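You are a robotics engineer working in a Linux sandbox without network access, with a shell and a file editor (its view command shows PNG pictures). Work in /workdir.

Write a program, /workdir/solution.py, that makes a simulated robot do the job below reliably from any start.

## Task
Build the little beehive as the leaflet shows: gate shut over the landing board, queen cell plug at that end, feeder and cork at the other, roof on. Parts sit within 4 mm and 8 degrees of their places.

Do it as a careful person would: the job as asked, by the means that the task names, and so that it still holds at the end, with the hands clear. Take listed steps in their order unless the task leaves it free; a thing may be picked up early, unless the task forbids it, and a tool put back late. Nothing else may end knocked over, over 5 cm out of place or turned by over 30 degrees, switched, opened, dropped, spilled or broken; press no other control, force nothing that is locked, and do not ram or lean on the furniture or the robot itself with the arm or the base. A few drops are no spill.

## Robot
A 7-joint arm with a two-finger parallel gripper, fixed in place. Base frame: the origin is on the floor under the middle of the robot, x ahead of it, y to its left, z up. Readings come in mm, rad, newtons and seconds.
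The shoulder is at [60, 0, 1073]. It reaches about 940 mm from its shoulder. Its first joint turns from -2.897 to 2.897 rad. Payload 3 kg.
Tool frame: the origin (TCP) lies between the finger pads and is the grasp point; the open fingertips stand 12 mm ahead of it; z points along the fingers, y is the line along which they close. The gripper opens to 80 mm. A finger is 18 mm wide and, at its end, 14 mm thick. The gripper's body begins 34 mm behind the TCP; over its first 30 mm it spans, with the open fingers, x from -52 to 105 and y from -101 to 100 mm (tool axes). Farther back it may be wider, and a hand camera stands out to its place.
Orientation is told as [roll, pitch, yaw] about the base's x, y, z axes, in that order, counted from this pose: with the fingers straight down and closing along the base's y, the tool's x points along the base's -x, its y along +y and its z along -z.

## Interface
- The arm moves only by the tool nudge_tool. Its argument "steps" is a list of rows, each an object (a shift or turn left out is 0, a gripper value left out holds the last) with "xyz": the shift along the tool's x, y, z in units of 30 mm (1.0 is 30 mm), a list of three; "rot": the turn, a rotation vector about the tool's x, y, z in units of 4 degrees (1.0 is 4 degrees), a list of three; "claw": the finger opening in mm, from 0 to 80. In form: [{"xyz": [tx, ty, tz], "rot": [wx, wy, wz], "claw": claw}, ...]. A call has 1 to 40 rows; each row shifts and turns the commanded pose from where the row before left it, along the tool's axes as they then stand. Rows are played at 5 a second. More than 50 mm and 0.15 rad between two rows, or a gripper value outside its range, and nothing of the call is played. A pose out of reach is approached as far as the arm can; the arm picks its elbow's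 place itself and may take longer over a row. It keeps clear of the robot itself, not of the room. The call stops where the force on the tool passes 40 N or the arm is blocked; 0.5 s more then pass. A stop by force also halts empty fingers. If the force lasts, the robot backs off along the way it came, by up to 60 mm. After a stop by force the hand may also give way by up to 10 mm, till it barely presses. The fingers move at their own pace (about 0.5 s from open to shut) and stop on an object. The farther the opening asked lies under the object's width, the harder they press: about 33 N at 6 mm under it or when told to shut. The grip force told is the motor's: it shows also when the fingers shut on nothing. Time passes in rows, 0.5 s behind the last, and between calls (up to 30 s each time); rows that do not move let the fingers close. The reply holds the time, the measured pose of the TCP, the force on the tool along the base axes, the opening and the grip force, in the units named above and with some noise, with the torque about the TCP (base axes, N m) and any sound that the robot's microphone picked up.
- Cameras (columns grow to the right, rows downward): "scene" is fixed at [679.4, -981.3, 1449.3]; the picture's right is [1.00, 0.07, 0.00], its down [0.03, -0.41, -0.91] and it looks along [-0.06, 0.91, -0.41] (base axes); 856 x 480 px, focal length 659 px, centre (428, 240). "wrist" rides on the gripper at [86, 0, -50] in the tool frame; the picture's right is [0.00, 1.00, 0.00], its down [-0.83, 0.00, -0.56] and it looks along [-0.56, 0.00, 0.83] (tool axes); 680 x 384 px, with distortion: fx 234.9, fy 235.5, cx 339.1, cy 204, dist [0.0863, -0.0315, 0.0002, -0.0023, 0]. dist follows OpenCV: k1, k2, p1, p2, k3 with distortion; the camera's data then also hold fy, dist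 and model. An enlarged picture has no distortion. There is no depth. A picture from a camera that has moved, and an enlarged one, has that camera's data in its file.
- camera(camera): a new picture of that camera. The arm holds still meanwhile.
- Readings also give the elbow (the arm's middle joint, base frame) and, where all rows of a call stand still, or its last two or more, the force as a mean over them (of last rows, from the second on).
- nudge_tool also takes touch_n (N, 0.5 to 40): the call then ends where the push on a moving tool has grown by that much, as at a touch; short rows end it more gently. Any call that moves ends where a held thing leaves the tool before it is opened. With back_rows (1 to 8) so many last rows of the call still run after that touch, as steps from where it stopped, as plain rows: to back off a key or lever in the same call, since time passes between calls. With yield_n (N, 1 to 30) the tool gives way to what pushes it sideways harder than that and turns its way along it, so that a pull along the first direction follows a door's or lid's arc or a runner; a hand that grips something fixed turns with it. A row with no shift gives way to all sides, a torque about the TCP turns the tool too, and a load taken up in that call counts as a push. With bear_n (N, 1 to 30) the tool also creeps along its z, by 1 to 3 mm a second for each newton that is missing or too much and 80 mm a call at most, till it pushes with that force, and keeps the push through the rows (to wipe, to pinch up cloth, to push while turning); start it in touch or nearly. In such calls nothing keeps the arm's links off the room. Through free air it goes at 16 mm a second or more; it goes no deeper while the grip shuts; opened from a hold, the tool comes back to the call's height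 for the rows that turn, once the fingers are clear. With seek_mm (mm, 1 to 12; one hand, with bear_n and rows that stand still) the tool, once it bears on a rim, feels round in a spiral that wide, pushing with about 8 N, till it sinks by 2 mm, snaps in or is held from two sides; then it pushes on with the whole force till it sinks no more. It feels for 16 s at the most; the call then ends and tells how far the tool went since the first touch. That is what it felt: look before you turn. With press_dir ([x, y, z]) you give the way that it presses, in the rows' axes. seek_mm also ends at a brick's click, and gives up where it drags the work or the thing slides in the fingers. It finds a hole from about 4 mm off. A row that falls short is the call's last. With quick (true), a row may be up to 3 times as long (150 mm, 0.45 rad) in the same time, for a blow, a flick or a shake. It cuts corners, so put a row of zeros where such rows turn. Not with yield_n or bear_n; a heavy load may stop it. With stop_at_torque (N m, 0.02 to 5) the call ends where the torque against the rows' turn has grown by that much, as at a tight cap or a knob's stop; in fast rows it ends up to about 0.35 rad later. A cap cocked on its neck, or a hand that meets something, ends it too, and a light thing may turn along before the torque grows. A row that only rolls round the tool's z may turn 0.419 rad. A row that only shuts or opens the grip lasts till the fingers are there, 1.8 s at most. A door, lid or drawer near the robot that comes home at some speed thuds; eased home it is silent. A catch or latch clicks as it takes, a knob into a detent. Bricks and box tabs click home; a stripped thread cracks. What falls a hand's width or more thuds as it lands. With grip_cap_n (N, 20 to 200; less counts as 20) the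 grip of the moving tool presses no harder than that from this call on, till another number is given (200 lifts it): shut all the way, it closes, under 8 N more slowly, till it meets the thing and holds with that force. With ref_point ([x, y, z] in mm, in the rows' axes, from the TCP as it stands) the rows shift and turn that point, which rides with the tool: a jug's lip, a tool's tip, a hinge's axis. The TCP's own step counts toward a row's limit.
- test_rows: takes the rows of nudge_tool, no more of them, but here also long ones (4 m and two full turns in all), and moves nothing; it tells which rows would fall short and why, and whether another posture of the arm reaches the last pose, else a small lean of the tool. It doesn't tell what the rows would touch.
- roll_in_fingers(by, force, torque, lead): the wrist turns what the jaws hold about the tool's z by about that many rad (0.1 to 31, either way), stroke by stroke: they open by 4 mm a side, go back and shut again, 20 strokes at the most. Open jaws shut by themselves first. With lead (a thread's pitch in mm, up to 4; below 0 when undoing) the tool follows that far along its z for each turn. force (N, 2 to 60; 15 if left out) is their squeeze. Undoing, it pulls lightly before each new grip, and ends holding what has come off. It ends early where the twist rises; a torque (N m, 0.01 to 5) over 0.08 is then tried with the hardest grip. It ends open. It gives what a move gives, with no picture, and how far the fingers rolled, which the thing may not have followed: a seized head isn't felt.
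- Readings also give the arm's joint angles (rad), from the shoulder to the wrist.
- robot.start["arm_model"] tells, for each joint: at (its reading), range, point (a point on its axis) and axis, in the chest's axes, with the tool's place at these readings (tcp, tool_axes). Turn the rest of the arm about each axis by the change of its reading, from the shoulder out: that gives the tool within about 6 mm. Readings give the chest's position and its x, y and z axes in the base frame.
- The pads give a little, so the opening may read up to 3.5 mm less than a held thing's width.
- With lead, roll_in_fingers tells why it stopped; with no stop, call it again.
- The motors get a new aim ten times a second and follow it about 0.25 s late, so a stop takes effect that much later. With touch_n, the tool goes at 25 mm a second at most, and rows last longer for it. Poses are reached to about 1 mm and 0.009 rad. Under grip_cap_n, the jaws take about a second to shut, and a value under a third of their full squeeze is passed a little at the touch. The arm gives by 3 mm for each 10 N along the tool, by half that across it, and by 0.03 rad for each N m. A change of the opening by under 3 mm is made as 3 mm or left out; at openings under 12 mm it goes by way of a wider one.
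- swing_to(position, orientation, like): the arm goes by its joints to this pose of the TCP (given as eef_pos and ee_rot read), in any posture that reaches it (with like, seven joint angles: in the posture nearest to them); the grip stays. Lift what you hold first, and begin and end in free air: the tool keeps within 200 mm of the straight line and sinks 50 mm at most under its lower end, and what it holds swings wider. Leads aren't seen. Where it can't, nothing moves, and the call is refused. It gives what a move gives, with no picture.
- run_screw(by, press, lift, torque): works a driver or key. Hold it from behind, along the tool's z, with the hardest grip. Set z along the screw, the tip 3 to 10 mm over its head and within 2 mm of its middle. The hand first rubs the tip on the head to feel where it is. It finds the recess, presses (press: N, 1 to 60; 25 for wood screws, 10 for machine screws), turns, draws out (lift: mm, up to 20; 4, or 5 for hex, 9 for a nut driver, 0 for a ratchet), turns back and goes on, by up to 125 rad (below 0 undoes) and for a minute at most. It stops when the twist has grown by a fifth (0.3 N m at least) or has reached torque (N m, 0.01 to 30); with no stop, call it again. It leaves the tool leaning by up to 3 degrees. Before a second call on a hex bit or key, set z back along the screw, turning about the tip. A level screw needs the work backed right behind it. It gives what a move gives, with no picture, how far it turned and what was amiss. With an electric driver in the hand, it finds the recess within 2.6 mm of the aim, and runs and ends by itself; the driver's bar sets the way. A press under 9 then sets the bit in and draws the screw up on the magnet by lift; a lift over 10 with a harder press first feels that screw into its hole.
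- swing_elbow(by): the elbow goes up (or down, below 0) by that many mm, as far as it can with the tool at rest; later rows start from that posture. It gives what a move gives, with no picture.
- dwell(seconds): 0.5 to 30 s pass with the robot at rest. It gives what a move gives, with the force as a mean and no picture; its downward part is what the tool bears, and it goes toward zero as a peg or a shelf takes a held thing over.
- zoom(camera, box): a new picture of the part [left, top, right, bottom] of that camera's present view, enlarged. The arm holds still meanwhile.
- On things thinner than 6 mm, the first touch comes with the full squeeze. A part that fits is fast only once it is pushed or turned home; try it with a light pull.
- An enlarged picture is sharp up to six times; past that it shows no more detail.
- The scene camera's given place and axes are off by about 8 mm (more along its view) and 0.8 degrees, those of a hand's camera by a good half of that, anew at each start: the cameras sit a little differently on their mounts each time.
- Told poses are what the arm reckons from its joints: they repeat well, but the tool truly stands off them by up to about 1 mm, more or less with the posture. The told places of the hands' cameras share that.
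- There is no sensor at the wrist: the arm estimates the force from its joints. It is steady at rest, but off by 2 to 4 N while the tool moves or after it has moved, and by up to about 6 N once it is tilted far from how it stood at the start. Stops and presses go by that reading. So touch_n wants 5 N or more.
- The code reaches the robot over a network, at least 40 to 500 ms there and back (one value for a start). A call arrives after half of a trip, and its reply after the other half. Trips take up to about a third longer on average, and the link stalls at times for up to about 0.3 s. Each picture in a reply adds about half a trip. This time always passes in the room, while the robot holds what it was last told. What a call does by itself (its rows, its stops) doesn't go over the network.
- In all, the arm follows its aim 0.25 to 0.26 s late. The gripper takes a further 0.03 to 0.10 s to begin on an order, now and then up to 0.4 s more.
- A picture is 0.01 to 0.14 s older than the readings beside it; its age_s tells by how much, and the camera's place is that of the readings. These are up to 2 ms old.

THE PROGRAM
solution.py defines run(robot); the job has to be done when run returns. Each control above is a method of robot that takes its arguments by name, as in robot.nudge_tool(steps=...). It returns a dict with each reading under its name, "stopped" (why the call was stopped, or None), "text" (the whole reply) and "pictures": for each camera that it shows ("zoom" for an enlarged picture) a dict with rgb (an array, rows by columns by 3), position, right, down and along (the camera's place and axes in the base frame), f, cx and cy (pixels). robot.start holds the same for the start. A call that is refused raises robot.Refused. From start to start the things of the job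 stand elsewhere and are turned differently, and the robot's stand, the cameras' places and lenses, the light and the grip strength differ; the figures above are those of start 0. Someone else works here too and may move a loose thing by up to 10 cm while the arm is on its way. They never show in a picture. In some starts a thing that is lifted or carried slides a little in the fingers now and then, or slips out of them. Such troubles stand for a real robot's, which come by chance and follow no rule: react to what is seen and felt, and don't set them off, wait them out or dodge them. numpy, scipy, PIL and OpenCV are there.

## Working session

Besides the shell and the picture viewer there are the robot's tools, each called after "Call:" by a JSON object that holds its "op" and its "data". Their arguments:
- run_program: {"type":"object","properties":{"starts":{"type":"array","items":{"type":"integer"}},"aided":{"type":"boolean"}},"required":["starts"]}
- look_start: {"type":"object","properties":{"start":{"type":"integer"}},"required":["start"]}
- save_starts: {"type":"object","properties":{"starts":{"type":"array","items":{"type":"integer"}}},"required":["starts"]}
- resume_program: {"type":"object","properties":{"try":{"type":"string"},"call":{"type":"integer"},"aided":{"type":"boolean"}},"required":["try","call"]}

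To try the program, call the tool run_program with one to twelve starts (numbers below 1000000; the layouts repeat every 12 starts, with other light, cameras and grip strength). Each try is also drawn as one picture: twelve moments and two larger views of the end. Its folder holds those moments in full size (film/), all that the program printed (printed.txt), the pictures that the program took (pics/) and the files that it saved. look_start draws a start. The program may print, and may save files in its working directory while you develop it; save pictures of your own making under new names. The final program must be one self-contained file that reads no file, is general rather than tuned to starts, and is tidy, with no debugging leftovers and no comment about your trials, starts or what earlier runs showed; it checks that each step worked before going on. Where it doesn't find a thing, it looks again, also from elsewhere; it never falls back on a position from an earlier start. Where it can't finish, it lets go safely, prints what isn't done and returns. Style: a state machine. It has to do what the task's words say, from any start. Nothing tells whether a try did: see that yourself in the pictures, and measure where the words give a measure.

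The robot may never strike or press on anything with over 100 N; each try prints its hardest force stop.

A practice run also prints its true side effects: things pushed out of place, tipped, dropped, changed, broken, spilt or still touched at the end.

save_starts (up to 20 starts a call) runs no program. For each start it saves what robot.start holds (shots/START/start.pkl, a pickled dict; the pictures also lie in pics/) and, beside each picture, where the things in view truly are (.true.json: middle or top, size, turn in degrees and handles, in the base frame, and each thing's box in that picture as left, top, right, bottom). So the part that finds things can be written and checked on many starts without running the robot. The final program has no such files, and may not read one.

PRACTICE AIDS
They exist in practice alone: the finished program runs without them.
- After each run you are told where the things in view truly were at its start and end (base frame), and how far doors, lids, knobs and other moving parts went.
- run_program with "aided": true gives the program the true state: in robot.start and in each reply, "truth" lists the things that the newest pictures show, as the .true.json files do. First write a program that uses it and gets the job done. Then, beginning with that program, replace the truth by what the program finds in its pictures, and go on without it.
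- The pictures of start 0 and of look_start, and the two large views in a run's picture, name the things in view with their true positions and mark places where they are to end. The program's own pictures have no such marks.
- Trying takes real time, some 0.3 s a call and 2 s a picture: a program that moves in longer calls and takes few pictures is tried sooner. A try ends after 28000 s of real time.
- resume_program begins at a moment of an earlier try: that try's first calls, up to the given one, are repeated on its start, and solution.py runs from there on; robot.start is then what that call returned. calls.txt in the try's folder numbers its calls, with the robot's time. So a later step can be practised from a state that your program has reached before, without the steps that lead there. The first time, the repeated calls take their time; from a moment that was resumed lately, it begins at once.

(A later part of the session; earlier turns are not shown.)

```bash
cd /workdir && cat src/50_search.py
```

```text
# ---------------------------------------------------------------- searching the table

CELL, LAYER = 2.5, 6.0

# Tones of upward faces relative to the table's (redness, yellowness, brightness) and how much they vary.
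PAINTS = {
    "table": ((0.0, 0.0, -0.1), (0.08, 0.12, 0.35)),
    "pine": ((-0.10, -0.01, 0.44), (0.05, 0.07, 0.25)),
    "oak": ((0.01, 0.14, 0.26), (0.05, 0.08, 0.2)),
    "teak": ((0.08, 0.04, -0.21), (0.08, 0.1, 0.3)),
    "cork": ((0.0, 0.04, 0.46), (0.05, 0.07, 0.3)),
    "amber": ((-0.03, 0.98, 0.17), (0.1, 0.4, 0.6)),
    "cell": ((0.03, 0.28, 0.23), (0.07, 0.14, 0.35)),
    "metal": ((-0.22, -0.29, 0.45), (0.09, 0.11, 0.7)),
    "green": ((-0.66, -0.17, 0.02), (0.17, 0.15, 0.6)),
    "blue": ((-0.66, -0.68, 0.07), (0.17, 0.17, 0.6)),
    "red": ((0.56, -0.14, -0.32), (0.2, 0.15, 0.6)),
    "rust": ((0.42, -0.08, -0.3), (0.2, 0.15, 0.6)),
    "yellow": ((-0.06, 0.72, 0.25), (0.1, 0.25, 0.6)),
    "wax": ((-0.1, 0.45, 0.3), (0.1, 0.2, 0.5)),
}


def tone(rgb):
    """Redness and yellowness, largely free of shading, and brightness."""
    red, green, blue = np.moveaxis(np.log(np.maximum(rgb, 0) + 4), -1, 0)
    light = (red + green + blue) / 3
    return np.stack([red - green + 0.15 * light, green - blue + 0.15 * light, light], -1)


def likeness(tones, paint):
    middle, width = np.float32(PAINTS[paint])
    return np.exp(-0.5 * (((tones - middle) / width) ** 2).sum(-1))


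def paint_share(body, views, others):
    """How much of the body's skin has the right colour in the pictures."""
    found = []
    for view in views:
        pose = body.pose_in(view)
        points, normals = apply(pose, body.shape.skin), body.shape.normals @ pose[:3, :3].T
        seen = (unit(view.pose[:3, 3] - points) * normals).sum(1) > 0.25
        seen[seen] = view.shows(points[seen], {body, *others})
        if seen.any():
            tones = tone(view.sample(view.project(points[seen])[0][None])[0]) - view.camera.table_tone
            tones[:, 2] += 0.5 * (1 - normals[seen, 2])
            found += [likeness(tones[body.shape.paints[seen] == paint], paint) for paint in set(body.shape.paints)]
    return float(np.concatenate(found).mean()) if found else 0.0


@functools.lru_cache(None)
def stencil(kind, way):
    """What shows of a resting thing from straight above: its edges, its skin and the table round it."""
    shape, rest = SHAPES[kind], RESTS[kind][way]
    eye = apply(inv(rest), 5000 * UP)
    edges = shape.facing(eye) & ~shape.hides(shape.points, eye) & (abs(shape.tangents @ rest[2, :3]) < 0.95)
    skin = (shape.normals @ rest[2, :3] > 0.4) & ~shape.hides(shape.skin, eye)
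    picks = []
    for shown, points, count in ((edges, shape.points, 56), (skin, shape.skin, 32)):
        shown = np.flatnonzero(shown & (apply(rest, points)[:, 2] < POST_TOP + 5))
        picks.append(np.random.default_rng(0).permutation(shown)[:count])
    centre = shift(*-apply(rest, shape.middle)[:2]) @ rest
    low, high = apply(centre, shape.points).min(0)[:2] - 9, apply(centre, shape.points).max(0)[:2] + 9
    ring = [(*low + (high - low) * np.array(share) / 4, 0) for share in itertools.product(range(5), repeat=2)
            if {0, 4} & set(share)]
    return (centre, apply(centre, shape.points[picks[0]]), shape.tangents[picks[0]] @ rest[:3, :3].T,
            np.vstack([apply(centre, shape.skin[picks[1]]), ring]), [*shape.paints[picks[1]], *["table"] * len(ring)])


class Chart:
    """What several views show on level planes over a square of the table, but for the known bodies."""

    def __init__(self, views, known, middle, half, table):
        self.views, self.table = views, table
        self.masks = [cv2.erode(view.mask(known), np.ones((5, 5))) for view in views]
        self.corner, self.count = np.array(middle[:2]) - half, int(2 * half / CELL)
        self.maps = {}

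    def warp(self, view, image, height):
        plane = inv(view.pose) @ shift(*self.corner, self.table + height)
        lens = np.array([[view.focal, 0, view.centre[0]], [0, view.focal, view.centre[1]], [0, 0, 1]])
        matrix = lens @ (plane[:3, [0, 1, 3]] * (CELL, CELL, 1))
        return cv2.warpPerspective(image, matrix, (self.count, self.count), flags=cv2.INTER_LINEAR | cv2.WARP_INVERSE_MAP)

    def mean(self, level, draw):
        """The mean over the views of what draw makes of each."""
        masks = [self.warp(view, mask, level * LAYER) == 255 for view, mask in zip(self.views, self.masks)]
        count = np.sum(masks, axis=0, dtype=np.float32) + 0.7
        return sum(draw(view) * mask for view, mask in zip(self.views, masks)) / count

    def painted(self, level, paint):
        if (level, paint) not in self.maps:
            self.maps[level, paint] = self.mean(
                level, lambda view: np.float32(self.warp(view, view.painted(paint), level * LAYER)) / 255)
        return self.maps[level, paint]

    def edges(self, level):
        """The strength of edges, as two maps for the cosine and the sine of twice their normal's heading."""
        def draw(view):
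            flat = self.warp(view, view.tones, level * LAYER)
            dx, dy = (cv2.Sobel(flat, -1, *order, scale=0.125) for order in ((1, 0), (0, 1)))
            xx, yy, xy = (cv2.transform(a * b, np.ones((1, 3))) for a, b in ((dx, dx), (dy, dy), (dx, dy)))
            return np.array([xx - yy, 2 * xy]) / (xx + yy + 0.05 ** 2)

        if (level, "edges") not in self.maps:
            self.maps[level, "edges"] = [cv2.GaussianBlur(part, (0, 0), 0.8) for part in self.mean(level, draw)]
        return self.maps[level, "edges"]

    def add(self, total, image, offset, weight):
        x, y = np.round(offset[:2] / CELL).astype(int)
        if max(abs(x), abs(y)) < self.count:
            rows, columns = (slice(max(0, -k), self.count - max(0, k)) for k in (y, x))
            total[rows, columns] += np.float32(weight) * image[rows.start + y:rows.stop + y, columns.start + x:columns.stop + x]

    def candidates(self, kind, way, count):
        """The likeliest poses of a thing that rests in this way."""
        centre, edges, tangents, skin, paints = stencil(kind, way)
        best, best_yaw = np.full((2, self.count, self.count), -9, np.float32)
        steps = int(np.clip(np.linalg.norm(edges[:, :2], axis=1).max() * 0.8, 24, 90))
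        for yaw in np.arange(steps) * 360 / steps:
            total = np.zeros_like(best)
            for point, tangent in zip(apply(turn("z", yaw), edges), tangents):
                double = np.radians(2 * (heading(tangent) + yaw + 90))
                for image, weight in zip(self.edges(round(point[2] / LAYER)), (np.cos(double), np.sin(double))):
                    self.add(total, image, point, weight / len(edges))
            for point, paint in zip(apply(turn("z", yaw), skin), paints):
                self.add(total, self.painted(round(point[2] / LAYER), paint), point, 1.2 / len(skin))
            best_yaw[total > best], best = yaw, np.maximum(best, total)
        for _ in range(count):
            y, x = np.unravel_index(best.argmax(), best.shape)
            yield shift(*self.corner + np.array([x, y]) * CELL, self.table) @ turn("z", best_yaw[y, x]) @ centre
            cv2.circle(best, (int(x), int(y)), 5 if kind in SMALL else 8, -9, -1)


class Clues:
    """What one view shows of a shape's paints and of edges, and how far off the known bodies are in it."""

    def __init__(self, view, shape, others, near):
        self.view, self.eye, picks = view, view.pose[:3, 3], np.random.default_rng(0).permutation
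        skin = picks(len(shape.skin))[:80]
        edges = np.r_[picks(np.flatnonzero(~shape.limb))[:50], picks(np.flatnonzero(shape.limb))[:100]]
        self.limb, grain = shape.limb[edges], view.focal / np.linalg.norm(self.eye - near)
        self.points = np.vstack([shape.skin[skin], shape.points[edges], shape.points[edges] + shape.tangents[edges]]) - shape.middle
        self.normals = np.vstack([shape.normals[skin], shape.first[edges], shape.second[edges]])
        self.parts = np.cumsum([len(skin), len(edges)])
        paints, self.layers = np.unique(shape.paints[skin], return_inverse=True)
        tones = view.tones - np.float32(view.camera.table_tone)
        self.paints = np.array([cv2.GaussianBlur(
            (np.maximum(likeness(tones, paint), likeness(tones + np.float32(0.6 * UP), paint)) - 0.3)
            * (view.mask([body for body in others if paint in body.shape.paints]) > 0), (0, 0), 1.5) for paint in paints])
        slopes = cv2.Sobel(view.tones, -1, 1, 0, scale=0.125) + 1j * cv2.Sobel(view.tones, -1, 0, 1, scale=0.125)
        edges = (slopes ** 2).sum(2) / ((abs(slopes) ** 2).sum(2) + 0.04 ** 2)
        self.edges = cv2.GaussianBlur(edges.real, (0, 0), 2) + 1j * cv2.GaussianBlur(edges.imag, (0, 0), 2)
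        known = np.vstack([apply(body.pose, body.shape.cloud) for body in others])
        pixels, inside = view.project(known)
        self.depth = np.full(view.image.shape[:2], 999, np.float32)
        np.minimum.at(self.depth, tuple(pixels[inside].astype(int).T[::-1]), np.linalg.norm(known[inside] - self.eye, axis=1))
        self.depth = np.where(view.mask(others), 999, cv2.erode(self.depth, np.ones([int(9 * grain)] * 2))) * (view.mask([]) > 0)

    def worth(self, middles, turns):
        """How well the view bears out each of many poses, given by the middle and the transposed rotation."""
        spots = middles[:, None] + self.points @ turns
        pixels, inside = self.view.project(spots)
        x, y = np.moveaxis(pixels * inside[..., None], -1, 0).astype(int)
        seen = inside & (np.linalg.norm(spots - self.eye, axis=2) < self.depth[y, x])
        facing = np.maximum((turns @ unit(self.eye - middles)[..., None])[..., 0] @ self.normals.T, 0)
        skin, edge, ahead = np.split(np.arange(len(self.points)), self.parts)
        along = unit(pixels[:, ahead] - pixels[:, edge]) @ (1, -1j)
        edges = -(self.edges[y[:, edge], x[:, edge]] * along ** 2).real - 0.1
        first, second = facing[:, edge] > 0, facing[:, ahead] > 0
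        edges *= seen[:, edge] * np.where(self.limb, 3 * (first != second), first | second)
        return (3 * (self.paints[self.layers, y[:, skin], x[:, skin]] * seen[:, skin] * facing[:, skin]).mean(1)
                + edges.sum(1) / 25)


def tumbles(shape, views, others, low, high, count=10):
    """The poses, tilted in any way and with the middle between the corners, that the views bear out best."""
    random, clues = np.random.default_rng(0), [Clues(view, shape, others, (low + high) / 2) for view in views]

    def worth(middles, turns):
        turns = turns.inv().as_matrix()
        sunk = np.maximum(low[2] - middles[:, 2] - (turns[..., 2] @ clues[0].points.T).min(1), 0)
        return np.mean([clue.worth(middles, turns) for clue in clues], axis=0) - sunk / 100

    middles, turns = random.uniform(low, high, (12000, 3)), Rotation.random(12000, random)
    best = np.argsort(-worth(middles, turns))
    for width, keep in zip(np.geomspace(1, 0.08, 24), np.geomspace(250, 30, 24).astype(int)):
        picks = np.repeat(best[:keep], 16)
        steps = random.normal(size=(len(picks), 6)) * width * spread(*[shape.radius / 6] * 3, 20, 20, 20)
        steps[::16] = 0
        middles, turns = middles[picks] + steps[:, :3], Rotation.from_rotvec(steps[:, 3:]) * turns[picks]
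        scores = worth(middles, turns)
        best = scores.reshape(-1, 16).argmax(1) + 16 * np.arange(keep)
        best = best[np.argsort(-scores[best])]
    poses = []
    for pose in (twist(np.r_[middles[k], turns[k].as_rotvec()]) for k in best):
        if all(max(apart(pose, other)) > 10 for other in poses):
            poses.append(pose)
    return [pose @ shift(*-shape.middle) for pose in poses[:count]]


def merit_of(body, views, others):
    """How well edges and colours bear the body's pose out: about 1 if they do, under 0.5 if not."""
    others = [other for other in {*others, *body.riders} if other is not body]
    shown = max([view.shows(apply(body.pose_in(view), body.shape.points), others).sum() for view in views] + [0])
    enough = min(0.35 * len(body.shape.points), 120)
    paint = paint_share(body, views, others)
    vivid = min(1, paint / 0.3) if body.kind == "plug" else 1
    return (edge_share(body, views, others) + 0.5 * paint) * min(1, shown / enough) * vivid


def best_views(body, views, others, count):
    """The views that show most of the body."""
    points = apply(body.pose, body.shape.points[::5])
    worth = [view.shows(points, others).mean() * view.focal / np.linalg.norm(view.pose[:3, 3] - body.middle)
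             for view in views]
    return [views[k] for k in np.argsort(worth)[::-1][:count] if worth[k] > 0.1 * max(worth)]


def guesses(kind, chart, others, count, fallen):
    """Poses worth trying: in the holders that the thing belongs in, and wherever the chart suggests."""
    for other in others:
        if other.kind == "block" and kind in PEGS:
            yield from (other.pose @ shift(30 * side, 0, BLOCK_TOP) for side in SIGNS)
        if {other.kind, kind} == {"gate", "stand"} and other.pose[2, 2] > 0.9:
            yield from (levelled(other.pose) @ turn("z", yaw) for yaw in (0, 180))
        for slot, yaw in itertools.product(RACKS.get(kind, {}).get(other.kind, ()), (0, 180)):
            yield levelled(other.pose) @ turn("z", yaw) @ shift(y=-slot)
    for way in range(len(RESTS[kind]) if fallen else USUAL_RESTS.get(kind, 1)):
        for pose in chart.candidates(kind, way, count + (5 if kind in ("hive", "leaflet", *SMALL) else 2)):
            yield pose
            if kind in ("gate", *PEGS):
                middle = shift(*apply(pose, SHAPES[kind].middle))
                yield middle @ turn("z", 180) @ inv(middle) @ pose


def search(model, chart, others, count=1, fallen=False):
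    """The things like the model that fit the chart's views best, each with its merit."""
    kind, tried = model.kind, []
    for pose in guesses(kind, chart, others, count, fallen):
        body = model.twin(pose)
        views = best_views(body, chart.views, others, 4)
        if not views:
            continue
        fit(body, views, others, spread(4, 4, 1.5, *[LEANS.get(kind, 0.1)] * 2, 4))
        rise = apply(body.pose, body.shape.points)[:, 2].min() - apply(pose, body.shape.points)[:, 2].min()
        gaps = {other: separation(body.shape, body.pose, other.shape, other.pose, 12) for other in others}
        if all(gap > -4 for other, gap in gaps.items() if other.kind != "block" or kind not in PEGS):
            on_easel = any(gap < 12 for other, gap in gaps.items() if other.kind == "easel" and kind == "gate")
            tried.append((merit_of(body, views, others) - 0.06 * max(0, abs(rise) - 2.5) - 0.35 * on_easel, body))
    found = []
    for merit, body in sorted(tried, key=lambda pair: -pair[0]):
        if all(np.linalg.norm(body.middle - other.middle) > 40 for _, other in found):
            found.append((merit, body))
    return found[:count]


def uncovered(body, others):
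    """The share of the body that has nothing over it."""
    points, sky = apply(body.pose, body.shape.points[::5]), body.middle + 2000 * UP
    return 1 - np.any([other.shape.hides(apply(inv(other.pose), points), apply(inv(other.pose), sky)) for other in others], 0).mean()


def search_fallen(model, views, others, low, high):
    """Ways in which a thing like the model may lie, lean or hang between the corners, each with its merit."""
    found = []
    for pose in tumbles(model.shape, views, others, low, high):
        body = model.twin(pose)
        for doubt in (4, 2):
            fit(body, views, others, spread(*[doubt] * 6))
        if body.kind in PEGS:
            body.pose = body.pose @ turn("z", heading(body.pose[2]) - 90)
        if body.kind == "blue" and body.pose[2, 2] < 0:
            body.pose = body.pose @ shift(z=body.shape.high[2]) @ turn("x", 180)
        gap = apply(body.pose, body.shape.points)[:, 2].min() - low[2]
        for other in others:
            gap = separation(body.shape, body.pose, other.shape, other.pose, gap)
        found.append((merit_of(body, views, others) - 0.05 * np.clip(abs(gap) - 2.5, 0, 8), body))
    return found


def face_rails(wall, views, others):
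    """Turns the entrance wall's model round if the rails show on its plain face."""
    spots = np.array([(22 * a, -5.6, z) for a in SIGNS for z in (30, 37, 44, 51)])
    yellow = []
    for side in SIGNS:
        points, found = apply(wall.pose, spots * (1, side, 1)), [0.35]
        plain = Body("blue", wall.pose)
        for view in views:
            seen = view.shows(points, [plain, *(body for body in others if body is not wall)])
            if seen.any():
                tones = tone(view.sample(view.project(points[seen])[0][None])[0]) - view.camera.table_tone
                found += list(tones[:, 1])
        yellow.append(np.mean(found))
    if yellow[0] > yellow[1]:
        wall.pose = wall.pose @ turn("z", 180)
```

```bash
cd /workdir && cat src/60_scene.py
```

```text
# ---------------------------------------------------------------- the scene

SHOULDER_OVER_FOOT = 333.0
CRUISE = POST_TOP + 24
CERTAIN, FOUND, STILL_THERE = 0.78, 0.6, 0.35
ALL_SIDES = (-85, 0, 85, 170)
FENCE = 165.0
NEAR_RING = [(bearing, 450, 400, 0.26) for bearing in (-36, -12, 12, 32)]
OUTLOOKS = [(bearing, 500, 380, -0.2) for bearing in (-14, 14)]
FAR_RING = [(bearing, 640, 320, 0.17) for bearing in (38, 19, 0, -20, -40)]
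INVENTORY = ({"roof": 1, "side": 2, "blue": 1, "entrance": 1, "frame": 3, "feeder": 1},
             {"wall rack": 1, "frame rack": 1, "cover": 2, "block": 1},
             {"stand": 1, "gate": 1, "plug": 1, "cork": 1})


class Scene:
    """What is known of the table and the things on it, and the safe ways for the hand among them."""

    def __init__(self, robot):
        self.arm = Arm(robot)
        self.camera = Camera(robot, self.arm)
        self.bodies, self.outposts, self.ground = [], [], None
        self.table = self.arm.shoulder[2] - SHOULDER_OVER_FOOT
        picture = robot.start["pictures"]["scene"]
        eye, along = np.array(picture["position"]), np.array(picture["along"])
        self.bearing = heading(eye + along * (self.table + 120 - eye[2]) / along[2] - self.arm.shoulder)

    def every(self, kind):
        return [body for body in self.bodies if body.kind == kind]

    def one(self, kind):
        return next(iter(self.every(kind)), None)

    @property
    def middle(self):
        return self.arm.from_polar([self.bearing, 660, self.table, 0, 0, 0])[:3, 3]

    @property
    def load(self):
        return next((body for body in self.bodies if body.held), None)

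    def besides(self, *bodies):
        return [body for body in self.bodies if body not in bodies]

    def rested(self, body):
        """The body's pose, set right down on the table, or a peg's on its block, if it nearly rests there."""
        rise = self.table + BLOCK_TOP - body.pose[2, 3]
        if body.kind in PEGS and body.pose[2, 2] > 0.98 and abs(rise) < 5:
            return raised(levelled(body.pose), rise)
        for rest in RESTS[body.kind]:
            upward = body.pose[:3, :3] @ rest[2, :3]
            rise = self.table + apply(rest, body.shape.middle)[2] - body.middle[2]
            if angle_between(upward, UP) < 6 and abs(rise) < 5:
                return raised(body.pivot @ twist([0, 0, 0, *np.cross(upward, UP)]) @ inv(body.pivot) @ body.pose, rise)
        return body.pose

    # -- room to move

    def room_for(self, shape, pose, ignore=(), limit=25.0):
        """How far a shape at this pose is from the things on the table."""
        for body in self.besides(self.load, *ignore):
            limit = separation(shape, pose, body.shape, body.pose, limit)
        return limit

    def room_for_forearm(self, tool, ignore=(), limit=25.0):
        """How far the forearm is from the table and the things on it."""
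        links = self.arm.links(tool)
        limit = min(limit, links[:, 2].min() - LINK_RADIUS - self.table)
        for body in self.besides(self.load, *ignore):
            if np.linalg.norm(links - body.middle, axis=1).min() < body.shape.radius + LINK_RADIUS + limit:
                points = apply(body.pose, body.shape.cloud[::3])
                limit = min(limit, np.linalg.norm(points[:, None] - links, axis=2).min() - LINK_RADIUS)
        return limit

    def carried(self, tool):
        """The shapes that move with the tool, each with its pose."""
        load = [(self.load.shape, tool @ self.load.pose)] if self.load else []
        return [(hand_shape(round(self.arm.gap)), tool)] + load

    def lowest(self, tool):
        return min(apply(pose, shape.points)[:, 2].min() for shape, pose in self.carried(tool)) - self.table

    def room_at(self, tool, limit=25.0):
        """The room round the arm with the hand as it is now, and round its load."""
        limit = self.room_for_forearm(tool, limit=min(limit, self.lowest(tool)))
        for shape, pose in self.carried(tool):
            limit = self.room_for(shape, pose, limit=limit)
        return limit

    def lifted(self, tool, height):
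        """The pose above this one where nothing of hand and load hangs lower than the height."""
        return raised(tool, max(0, height - self.lowest(tool)))

    def way_to(self, goal, start):
        """The poses of a free way: direct if that is clear, else over the top of things."""
        direct = self.arm.arc(start, goal)
        if goal[2, 2] < -0.93 or apart(start, goal)[0] < 100:
            if all(self.room_at(pose, 13) > 12 for pose in divide(start, direct, 25, 12)):
                return direct
        for extra, inward in itertools.product((0, 50, 120), (0, 70, 150)):
            first, last = (self.arm.within_reach(self.lifted(pose, CRUISE + extra), 4) for pose in (start, goal))
            between = [self.arm.within_reach(self.arm.from_polar(self.arm.polar(pose) - (0, inward, 0, 0, 0, 0)), 4)
                       for pose in (first, last)]
            way = [first, between[0], *self.arm.arc(*between), last]
            if all(self.room_at(pose, 13) > 12 for pose in divide(first, way, 30, 15)):
                return way + [goal]
        raise Setback("there is no free way for the hand")

    def travel(self, goal):
        """Takes the hand to the pose; a leaning hand comes down only once the elbow is up."""
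        way = self.way_to(goal, self.arm.aim)
        for leg in (way[:-1], way[-1:]) if goal[2, 2] > -0.93 and len(way) > 1 else (way,):
            self.arm.go(*leg, speed=170 if self.load else 230, rest=1)
            self.arm.raise_elbow()

    # -- looking

    def fenced(self, tool):
        """Whether the hand keeps near the kit, and so off the room's walls."""
        outline = cv2.convexHull(np.float32([self.arm.shoulder[:2], *self.outposts]))
        return not self.outposts or all(cv2.pointPolygonTest(outline, (x, y), True) > -FENCE
                                        for x, y, _ in apply(tool, hand_shape(80).points[::25]))

    def viewpoint(self, point, roll, distance, lean=16):
        """A free pose from which the camera has the point in the middle of its view, or None."""
        for share, extra in itertools.product((1, 0.5, 0), range(0, 300, 30)):
            facing = turn("z", heading(point - self.arm.shoulder) + share * roll) @ turn("y", lean) @ DOWN
            eye = point - (distance + extra) * (facing @ self.camera.seat)[:3, 2]
            pose = self.arm.within_reach(shift(*eye) @ facing @ shift(*-self.camera.seat[:3, 3]), 20)
            if self.room_at(pose) > 20 and self.fenced(pose):
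                return pose
        return None

    def exposure(self, body, tool):
        """The share of the body's edges that the camera would see from this pose."""
        eye = (tool @ self.camera.seat)[:3, 3]
        points = apply(body.pose, body.shape.points[body.shape.facing(apply(inv(body.pose), eye))])
        for other in self.besides(self.load):
            back = inv(other.pose)
            points = points[~other.shape.hides(apply(back, points), apply(back, eye))]
        return len(points) / len(body.shape.points)

    def best_sides(self, body, distance, lean):
        """The two rolls of the hand, well apart, from which the body shows best."""
        present, worth = self.arm.polar(self.arm.aim)[5], {}
        for roll in range(-100, 190, 20):
            pose = self.viewpoint(body.middle, roll, distance, lean)
            if pose is not None and abs(self.arm.polar(pose)[5] - roll) < 15:
                worth[roll] = self.exposure(body, pose) * distance / np.linalg.norm(pose[:3, 3] - body.middle)
        best = max([*worth.values(), 0.01])
        pairs = [(a, b) for a in worth for b in worth if 60 <= abs(a - b) <= 100]
        return max(pairs, key=lambda pair: (worth[pair[0]] + worth[pair[1]]) / best - abs(pair[0] - present) / 600,
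                   default=(-40, 40))

    def shoot(self, *bodies, margin=15):
        """A picture of the bodies and the margin round them."""
        corners = np.array(list(itertools.product(SIGNS, repeat=3)))
        return self.camera.shoot(np.vstack([
            apply(self.arm.aim @ body.pose if body.held else body.pose,
                  body.shape.middle + corners * (body.shape.high - body.shape.middle + margin)) for body in bodies]))

    def views_of(self, body, rolls, distance, margin=15, lean=16):
        """Pictures of the body from several sides."""
        views = []
        self.arm.fingers(80)
        for roll in rolls or self.best_sides(body, distance, lean):
            pose = self.viewpoint(body.middle, roll, distance, lean)
            if pose is not None:
                self.travel(pose)
                views.append(self.shoot(body, margin=margin))
        if not views:
            raise Setback(f"there is no room to look at the {body.kind}")
        return views

    def sweep(self, stations=NEAR_RING + FAR_RING, turned=0):
        """Pictures of the whole table."""
        views = []
        self.arm.fingers(80)
        for bearing, radius, height, lean in stations:
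            pose = self.arm.from_polar([self.bearing + bearing + turned, radius, self.table + height, 0, lean, 0])
            self.arm.go(self.lifted(self.arm.aim, 300), *self.arm.arc(self.lifted(self.arm.aim, 300), pose), speed=240, rest=1)
            self.arm.raise_elbow()
            views.append(self.camera.shoot())
        return views

    def chart(self, views, known, table=None):
        return Chart(views, known, self.middle, 520, table or self.table)

    def learn_table_tone(self, views):
        spots = np.array([self.arm.from_polar([self.bearing + bearing, radius, self.table, 0, 0, 0])[:3, 3]
                          for bearing in range(-30, 31, 3) for radius in range(520, 860, 30)])
        tones = [tone(view.sample(view.project(spots)[0][None])[0])[view.shows(spots, [])] for view in views]
        self.camera.table_tone = np.median(np.concatenate(tones), axis=0)

    def find_hive(self, views):
        """Looks for the hive's floor, first level with the arm's foot and then at other heights."""
        for height in self.table + np.array([0, -30, 30, -60, 60]):
            for pose in self.chart(views, [], height).candidates("hive", 0, 2):
                hive = Body("hive", pose)
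                best = best_views(hive, views, [], 1)
                fit(hive, best, [], spread(5, 5, 7, 0.5, 0.5, 2))
                if merit_of(hive, best, []) > 0.7:
                    hive.pose = levelled(hive.pose)
                    return hive
        raise Setback("the hive's floor is not in sight")

    def calibrate(self, hive, views):
        """Finds how the camera sits on the hand, from the hive as it shows from several sides."""
        sightings, points = [], hive.shape.points[::100]
        for view in views:
            seen = Body("hive", hive.pose)
            if view.shows(apply(seen.pose, points), []).mean() > 0.7:
                if fit(seen, [view], [], spread(6, 6, 8, 0.5, 0.5, 1)) > 0.55:
                    sightings.append((view.told, apply(inv(view.pose) @ seen.pose, points)))

        def misfit(x):
            true = apply(hive.pose @ twist([*x[6:9], 0, 0, x[9]]), points)
            return np.concatenate([(apply(told @ twist(x[:6]), local) - true).ravel() for told, local in sightings]
                                  + [x[:6] / spread(10, 10, 10, 1, 1, 1)])

        if len(sightings) < 4:
            raise Setback("the hive's floor does not show well enough")
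        x = least_squares(misfit, np.zeros(10), loss="soft_l1").x
        self.camera.error, hive.pose = twist(x[:6]), hive.pose @ twist([*x[6:9], 0, 0, x[9]])
        for _ in range(2):
            settle({hive: spread(2, 2, 2, 0.01, 0.01, 1)}, views, self.bodies, spread(2, 2, 2, 0.3, 0.3, 0.3))
        self.table = hive.pose[2, 3]

    def sightings(self, body, views, middle, half):
        """Where the views may show the body, at rest or fallen, within so far of the middle; the likeliest first."""
        others = self.besides(body, *body.riders)
        known = [other for other in others if other.kind not in ("block", "stand")]
        found = search(body, Chart(views, known, middle, half + 60, self.table), others, 3, fallen=True)
        if body.kind != "hive":
            top = middle[2] + 50 if half < 100 else self.table + CRUISE
            found += search_fallen(body, views, others, np.r_[middle[:2] - half, self.table], np.r_[middle[:2] + half, top])
        found = [(merit * min(1, uncovered(other, others) / (0.3 if body.kind in PEGS else 0.7)), other)
                 for merit, other in found if self.depth_in_kit(other.middle) > -FENCE]
        return sorted(found, key=lambda pair: -pair[0])

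    def leads(self, body):
        """Yields likely poses of a lost body: round where it was last seen, and then on the whole table."""
        below = body.twin(raised(body.pose, min(0, self.table + 60 - body.middle[2])))
        for near in (True, False):
            views = self.views_of(below, (-70, 0, 70), 300, 130) if near else self.sweep(turned=-6)
            places = []
            for merit, lead in self.sightings(body, views, *((below.middle, 220) if near else (self.middle, 460))):
                if merit > STILL_THERE and len(places) < 3 and all(np.linalg.norm(lead.middle - place) > 60 for place in places):
                    places.append(lead.middle)
                    yield lead

    def refind(self, body):
        """Finds a body that has been moved or has fallen; each lead gets a close look from all sides."""
        results = []
        for lead in self.leads(body):
            views = self.views_of(lead, ALL_SIDES, 170 + 0.8 * body.shape.radius, 45, 12)
            results += [(merit, found, views) for merit, found in self.sightings(body, views, lead.middle, 55)[:1]]
            log("  refind", body.kind, lead.middle.round(), *[(round(m, 2), f.middle.round(), f.pose[2, :3]) for m, f, _ in results[-1:]])
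            if results and results[-1][0] > CERTAIN:
                break
        merit, found, views = max(results, key=lambda result: result[0], default=(0, None, None))
        if merit < FOUND:
            raise Setback(f"the {body.kind} is not in sight")
        body.put(found.pose)
        body.lost = False
        if body.kind == "entrance":
            face_rails(body, views, self.bodies)
        overlay(views[-1], self.bodies, "refind_" + body.kind)

    def confirm(self, body, views, doubt=on_table(2, 1)):
        """Fits a standing body to new pictures; it is a setback if it has been moved."""
        before = body.pose
        share = fit(body, views, self.bodies, doubt)
        log("  confirm", body.kind, round(share, 2), six(inv(before) @ body.pose)[[0, 1, 5]])
        if share < STILL_THERE:
            body.put(before)
            raise Setback(f"the {body.kind} is not where it was")

    def missing(self, group):
        return {kind: count - len(self.every(kind)) for kind, count in group.items() if count > len(self.every(kind))}

    def take_stock(self, views, around=None):
        """Searches the views for everything that is not known yet, big things first."""
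        for group in filter(self.missing, INVENTORY):
            chart = Chart(views, self.bodies, around.middle, 240, self.table) if around else self.chart(views, self.bodies)
            for kind, count in self.missing(group).items():
                for merit, body in search(Body(kind), chart, self.bodies, count):
                    log("  found", kind, round(merit, 2), body.middle.round())
                    if merit > FOUND:
                        self.enter(body, views)

    def look_closer(self):
        """Searches for what is still missing in closer pictures round the things that are known."""
        for body in [body for kind in ("block", "gate", "cover", "blue") for body in self.every(kind)]:
            if any(map(self.missing, INVENTORY)):
                self.take_stock(self.views_of(body, (-60, 0, 60), 260, 130), body)

    def enter(self, body, views):
        if body.kind == "entrance":
            face_rails(body, views, self.bodies)
        self.bodies.append(body)

    def depth_in_kit(self, point):
        """How far the point is inside the area that the kit first took up, where there is sure to be table."""
        return cv2.pointPolygonTest(self.ground, (point[0], point[1]), True)

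    def free_spots(self, near, radius, ample):
        """Places among the kit with this much bare table round them, first those that are near and have ample room."""
        grid = np.array([(*near[:2] + step, self.table + 5) for step in
                         np.mgrid[-420:421:20, -420:421:20].reshape(2, -1).T])
        grid = grid[[self.depth_in_kit(spot) > 0 for spot in grid]]
        room = np.full(len(grid), 999.0)
        for body in self.besides(self.load):
            footprint = apply(body.pose, body.shape.cloud[::4])[:, :2]
            room = np.minimum(room, np.linalg.norm(grid[:, None, :2] - footprint, axis=2).min(1))
        spots = []
        for k in np.argsort(np.linalg.norm(grid - near, axis=1) - 3 * np.minimum(room, ample)):
            if room[k] > radius and all(np.linalg.norm(grid[k] - spot) > 35 for spot in spots):
                spots.append(grid[k] - 5 * UP)
        return spots

    def touch_table(self):
        """The table's true height, felt with the fingertips on the hive's nearest post."""
        tops = apply(self.one("hive").pose, [(69 * a, 77 * b, POST_TOP + FINGERTIP) for a in SIGNS for b in SIGNS])
        top = min(tops, key=lambda point: np.linalg.norm(point - self.arm.shoulder))
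        pose = shift(*top) @ turn("z", heading(top - self.arm.shoulder)) @ DOWN
        self.arm.fingers(0)
        self.travel(raised(pose, 45))
        self.confirm(self.one("hive").twin(self.one("hive").pose), [self.shoot(self.one("hive"))])
        self.arm.go(raised(pose, 10), speed=100, rest=1)
        touched = not self.arm.feel(raised(pose, -8), 5, 8)
        height = self.arm.pose[2, 3] - top[2]
        self.arm.go(raised(pose, 45))
        return self.table + height if touched else self.table

    def survey(self):
        """Finds the table and the kit, and calibrates the camera on the way."""
        views = self.sweep(NEAR_RING)
        self.learn_table_tone(views)
        hive = self.find_hive(views)
        self.bodies, self.table, self.bearing = [hive], hive.pose[2, 3], heading(hive.middle - self.arm.shoulder)
        views += self.sweep(OUTLOOKS + FAR_RING)
        self.learn_table_tone(views)
        for turned in (0, -12, 12):
            views += self.sweep(OUTLOOKS, turned) if turned else []
            self.bodies += [body for merit, body in search(Body("leaflet"), self.chart(views, [hive]), [hive]) if merit > FOUND]
            if self.one("leaflet"):
                break
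        views += self.views_of(hive, ALL_SIDES, 300, lean=20)
        self.calibrate(hive, views)
        for leaflet in self.every("leaflet"):
            fit(leaflet, views, self.bodies, spread(4, 4, 2, 1, 1, 1))
            self.bodies = self.besides(leaflet) + [Body("easel", leaflet.pose)]
        self.take_stock(views)
        self.outposts = [body.middle[:2] for body in self.bodies if body.kind not in ("easel", "gate", "plug")]
        self.look_closer()
        feet = np.vstack([apply(body.pose, body.shape.points) for body in self.bodies if body.kind not in ("gate", "plug")])
        self.ground = cv2.convexHull(np.float32(feet[feet[:, 2] < self.table + 6, :2]))
        table = self.touch_table()
        log("  table", self.table, table, [(b.kind, b.middle.round()) for b in self.bodies])
        standing = [body for body in self.bodies if body.kind in ("hive", "roof", "cover", "block")]
        for body in self.bodies:
            body.pose = raised(body.pose, table - self.table)
        self.camera.error = shift(z=(self.table - table) * 0.83) @ shift(y=(table - self.table) * 0.56) @ self.camera.error
        self.table = table
        for body in standing:
            body.pose = levelled(raised(body.pose, table - body.pose[2, 3]))
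        for _ in range(2):
            settle({body: spread(2, 2, 0.03, 0.01, 0.01, 1) for body in standing}, views, self.bodies,
                   spread(2, 2, 2, 0.3, 0.3, 0.3))
        for body in self.bodies:
            if body.kind in ("feeder", "gate", *SMALL, *RACKS):
                body.pose = self.rested(body)
                settle({body: on_table(2, 2)}, views, self.bodies)
            if body.kind in RACKED:
                body.pose = raised(body.pose, table - body.pose[2, 3])
        return views
```

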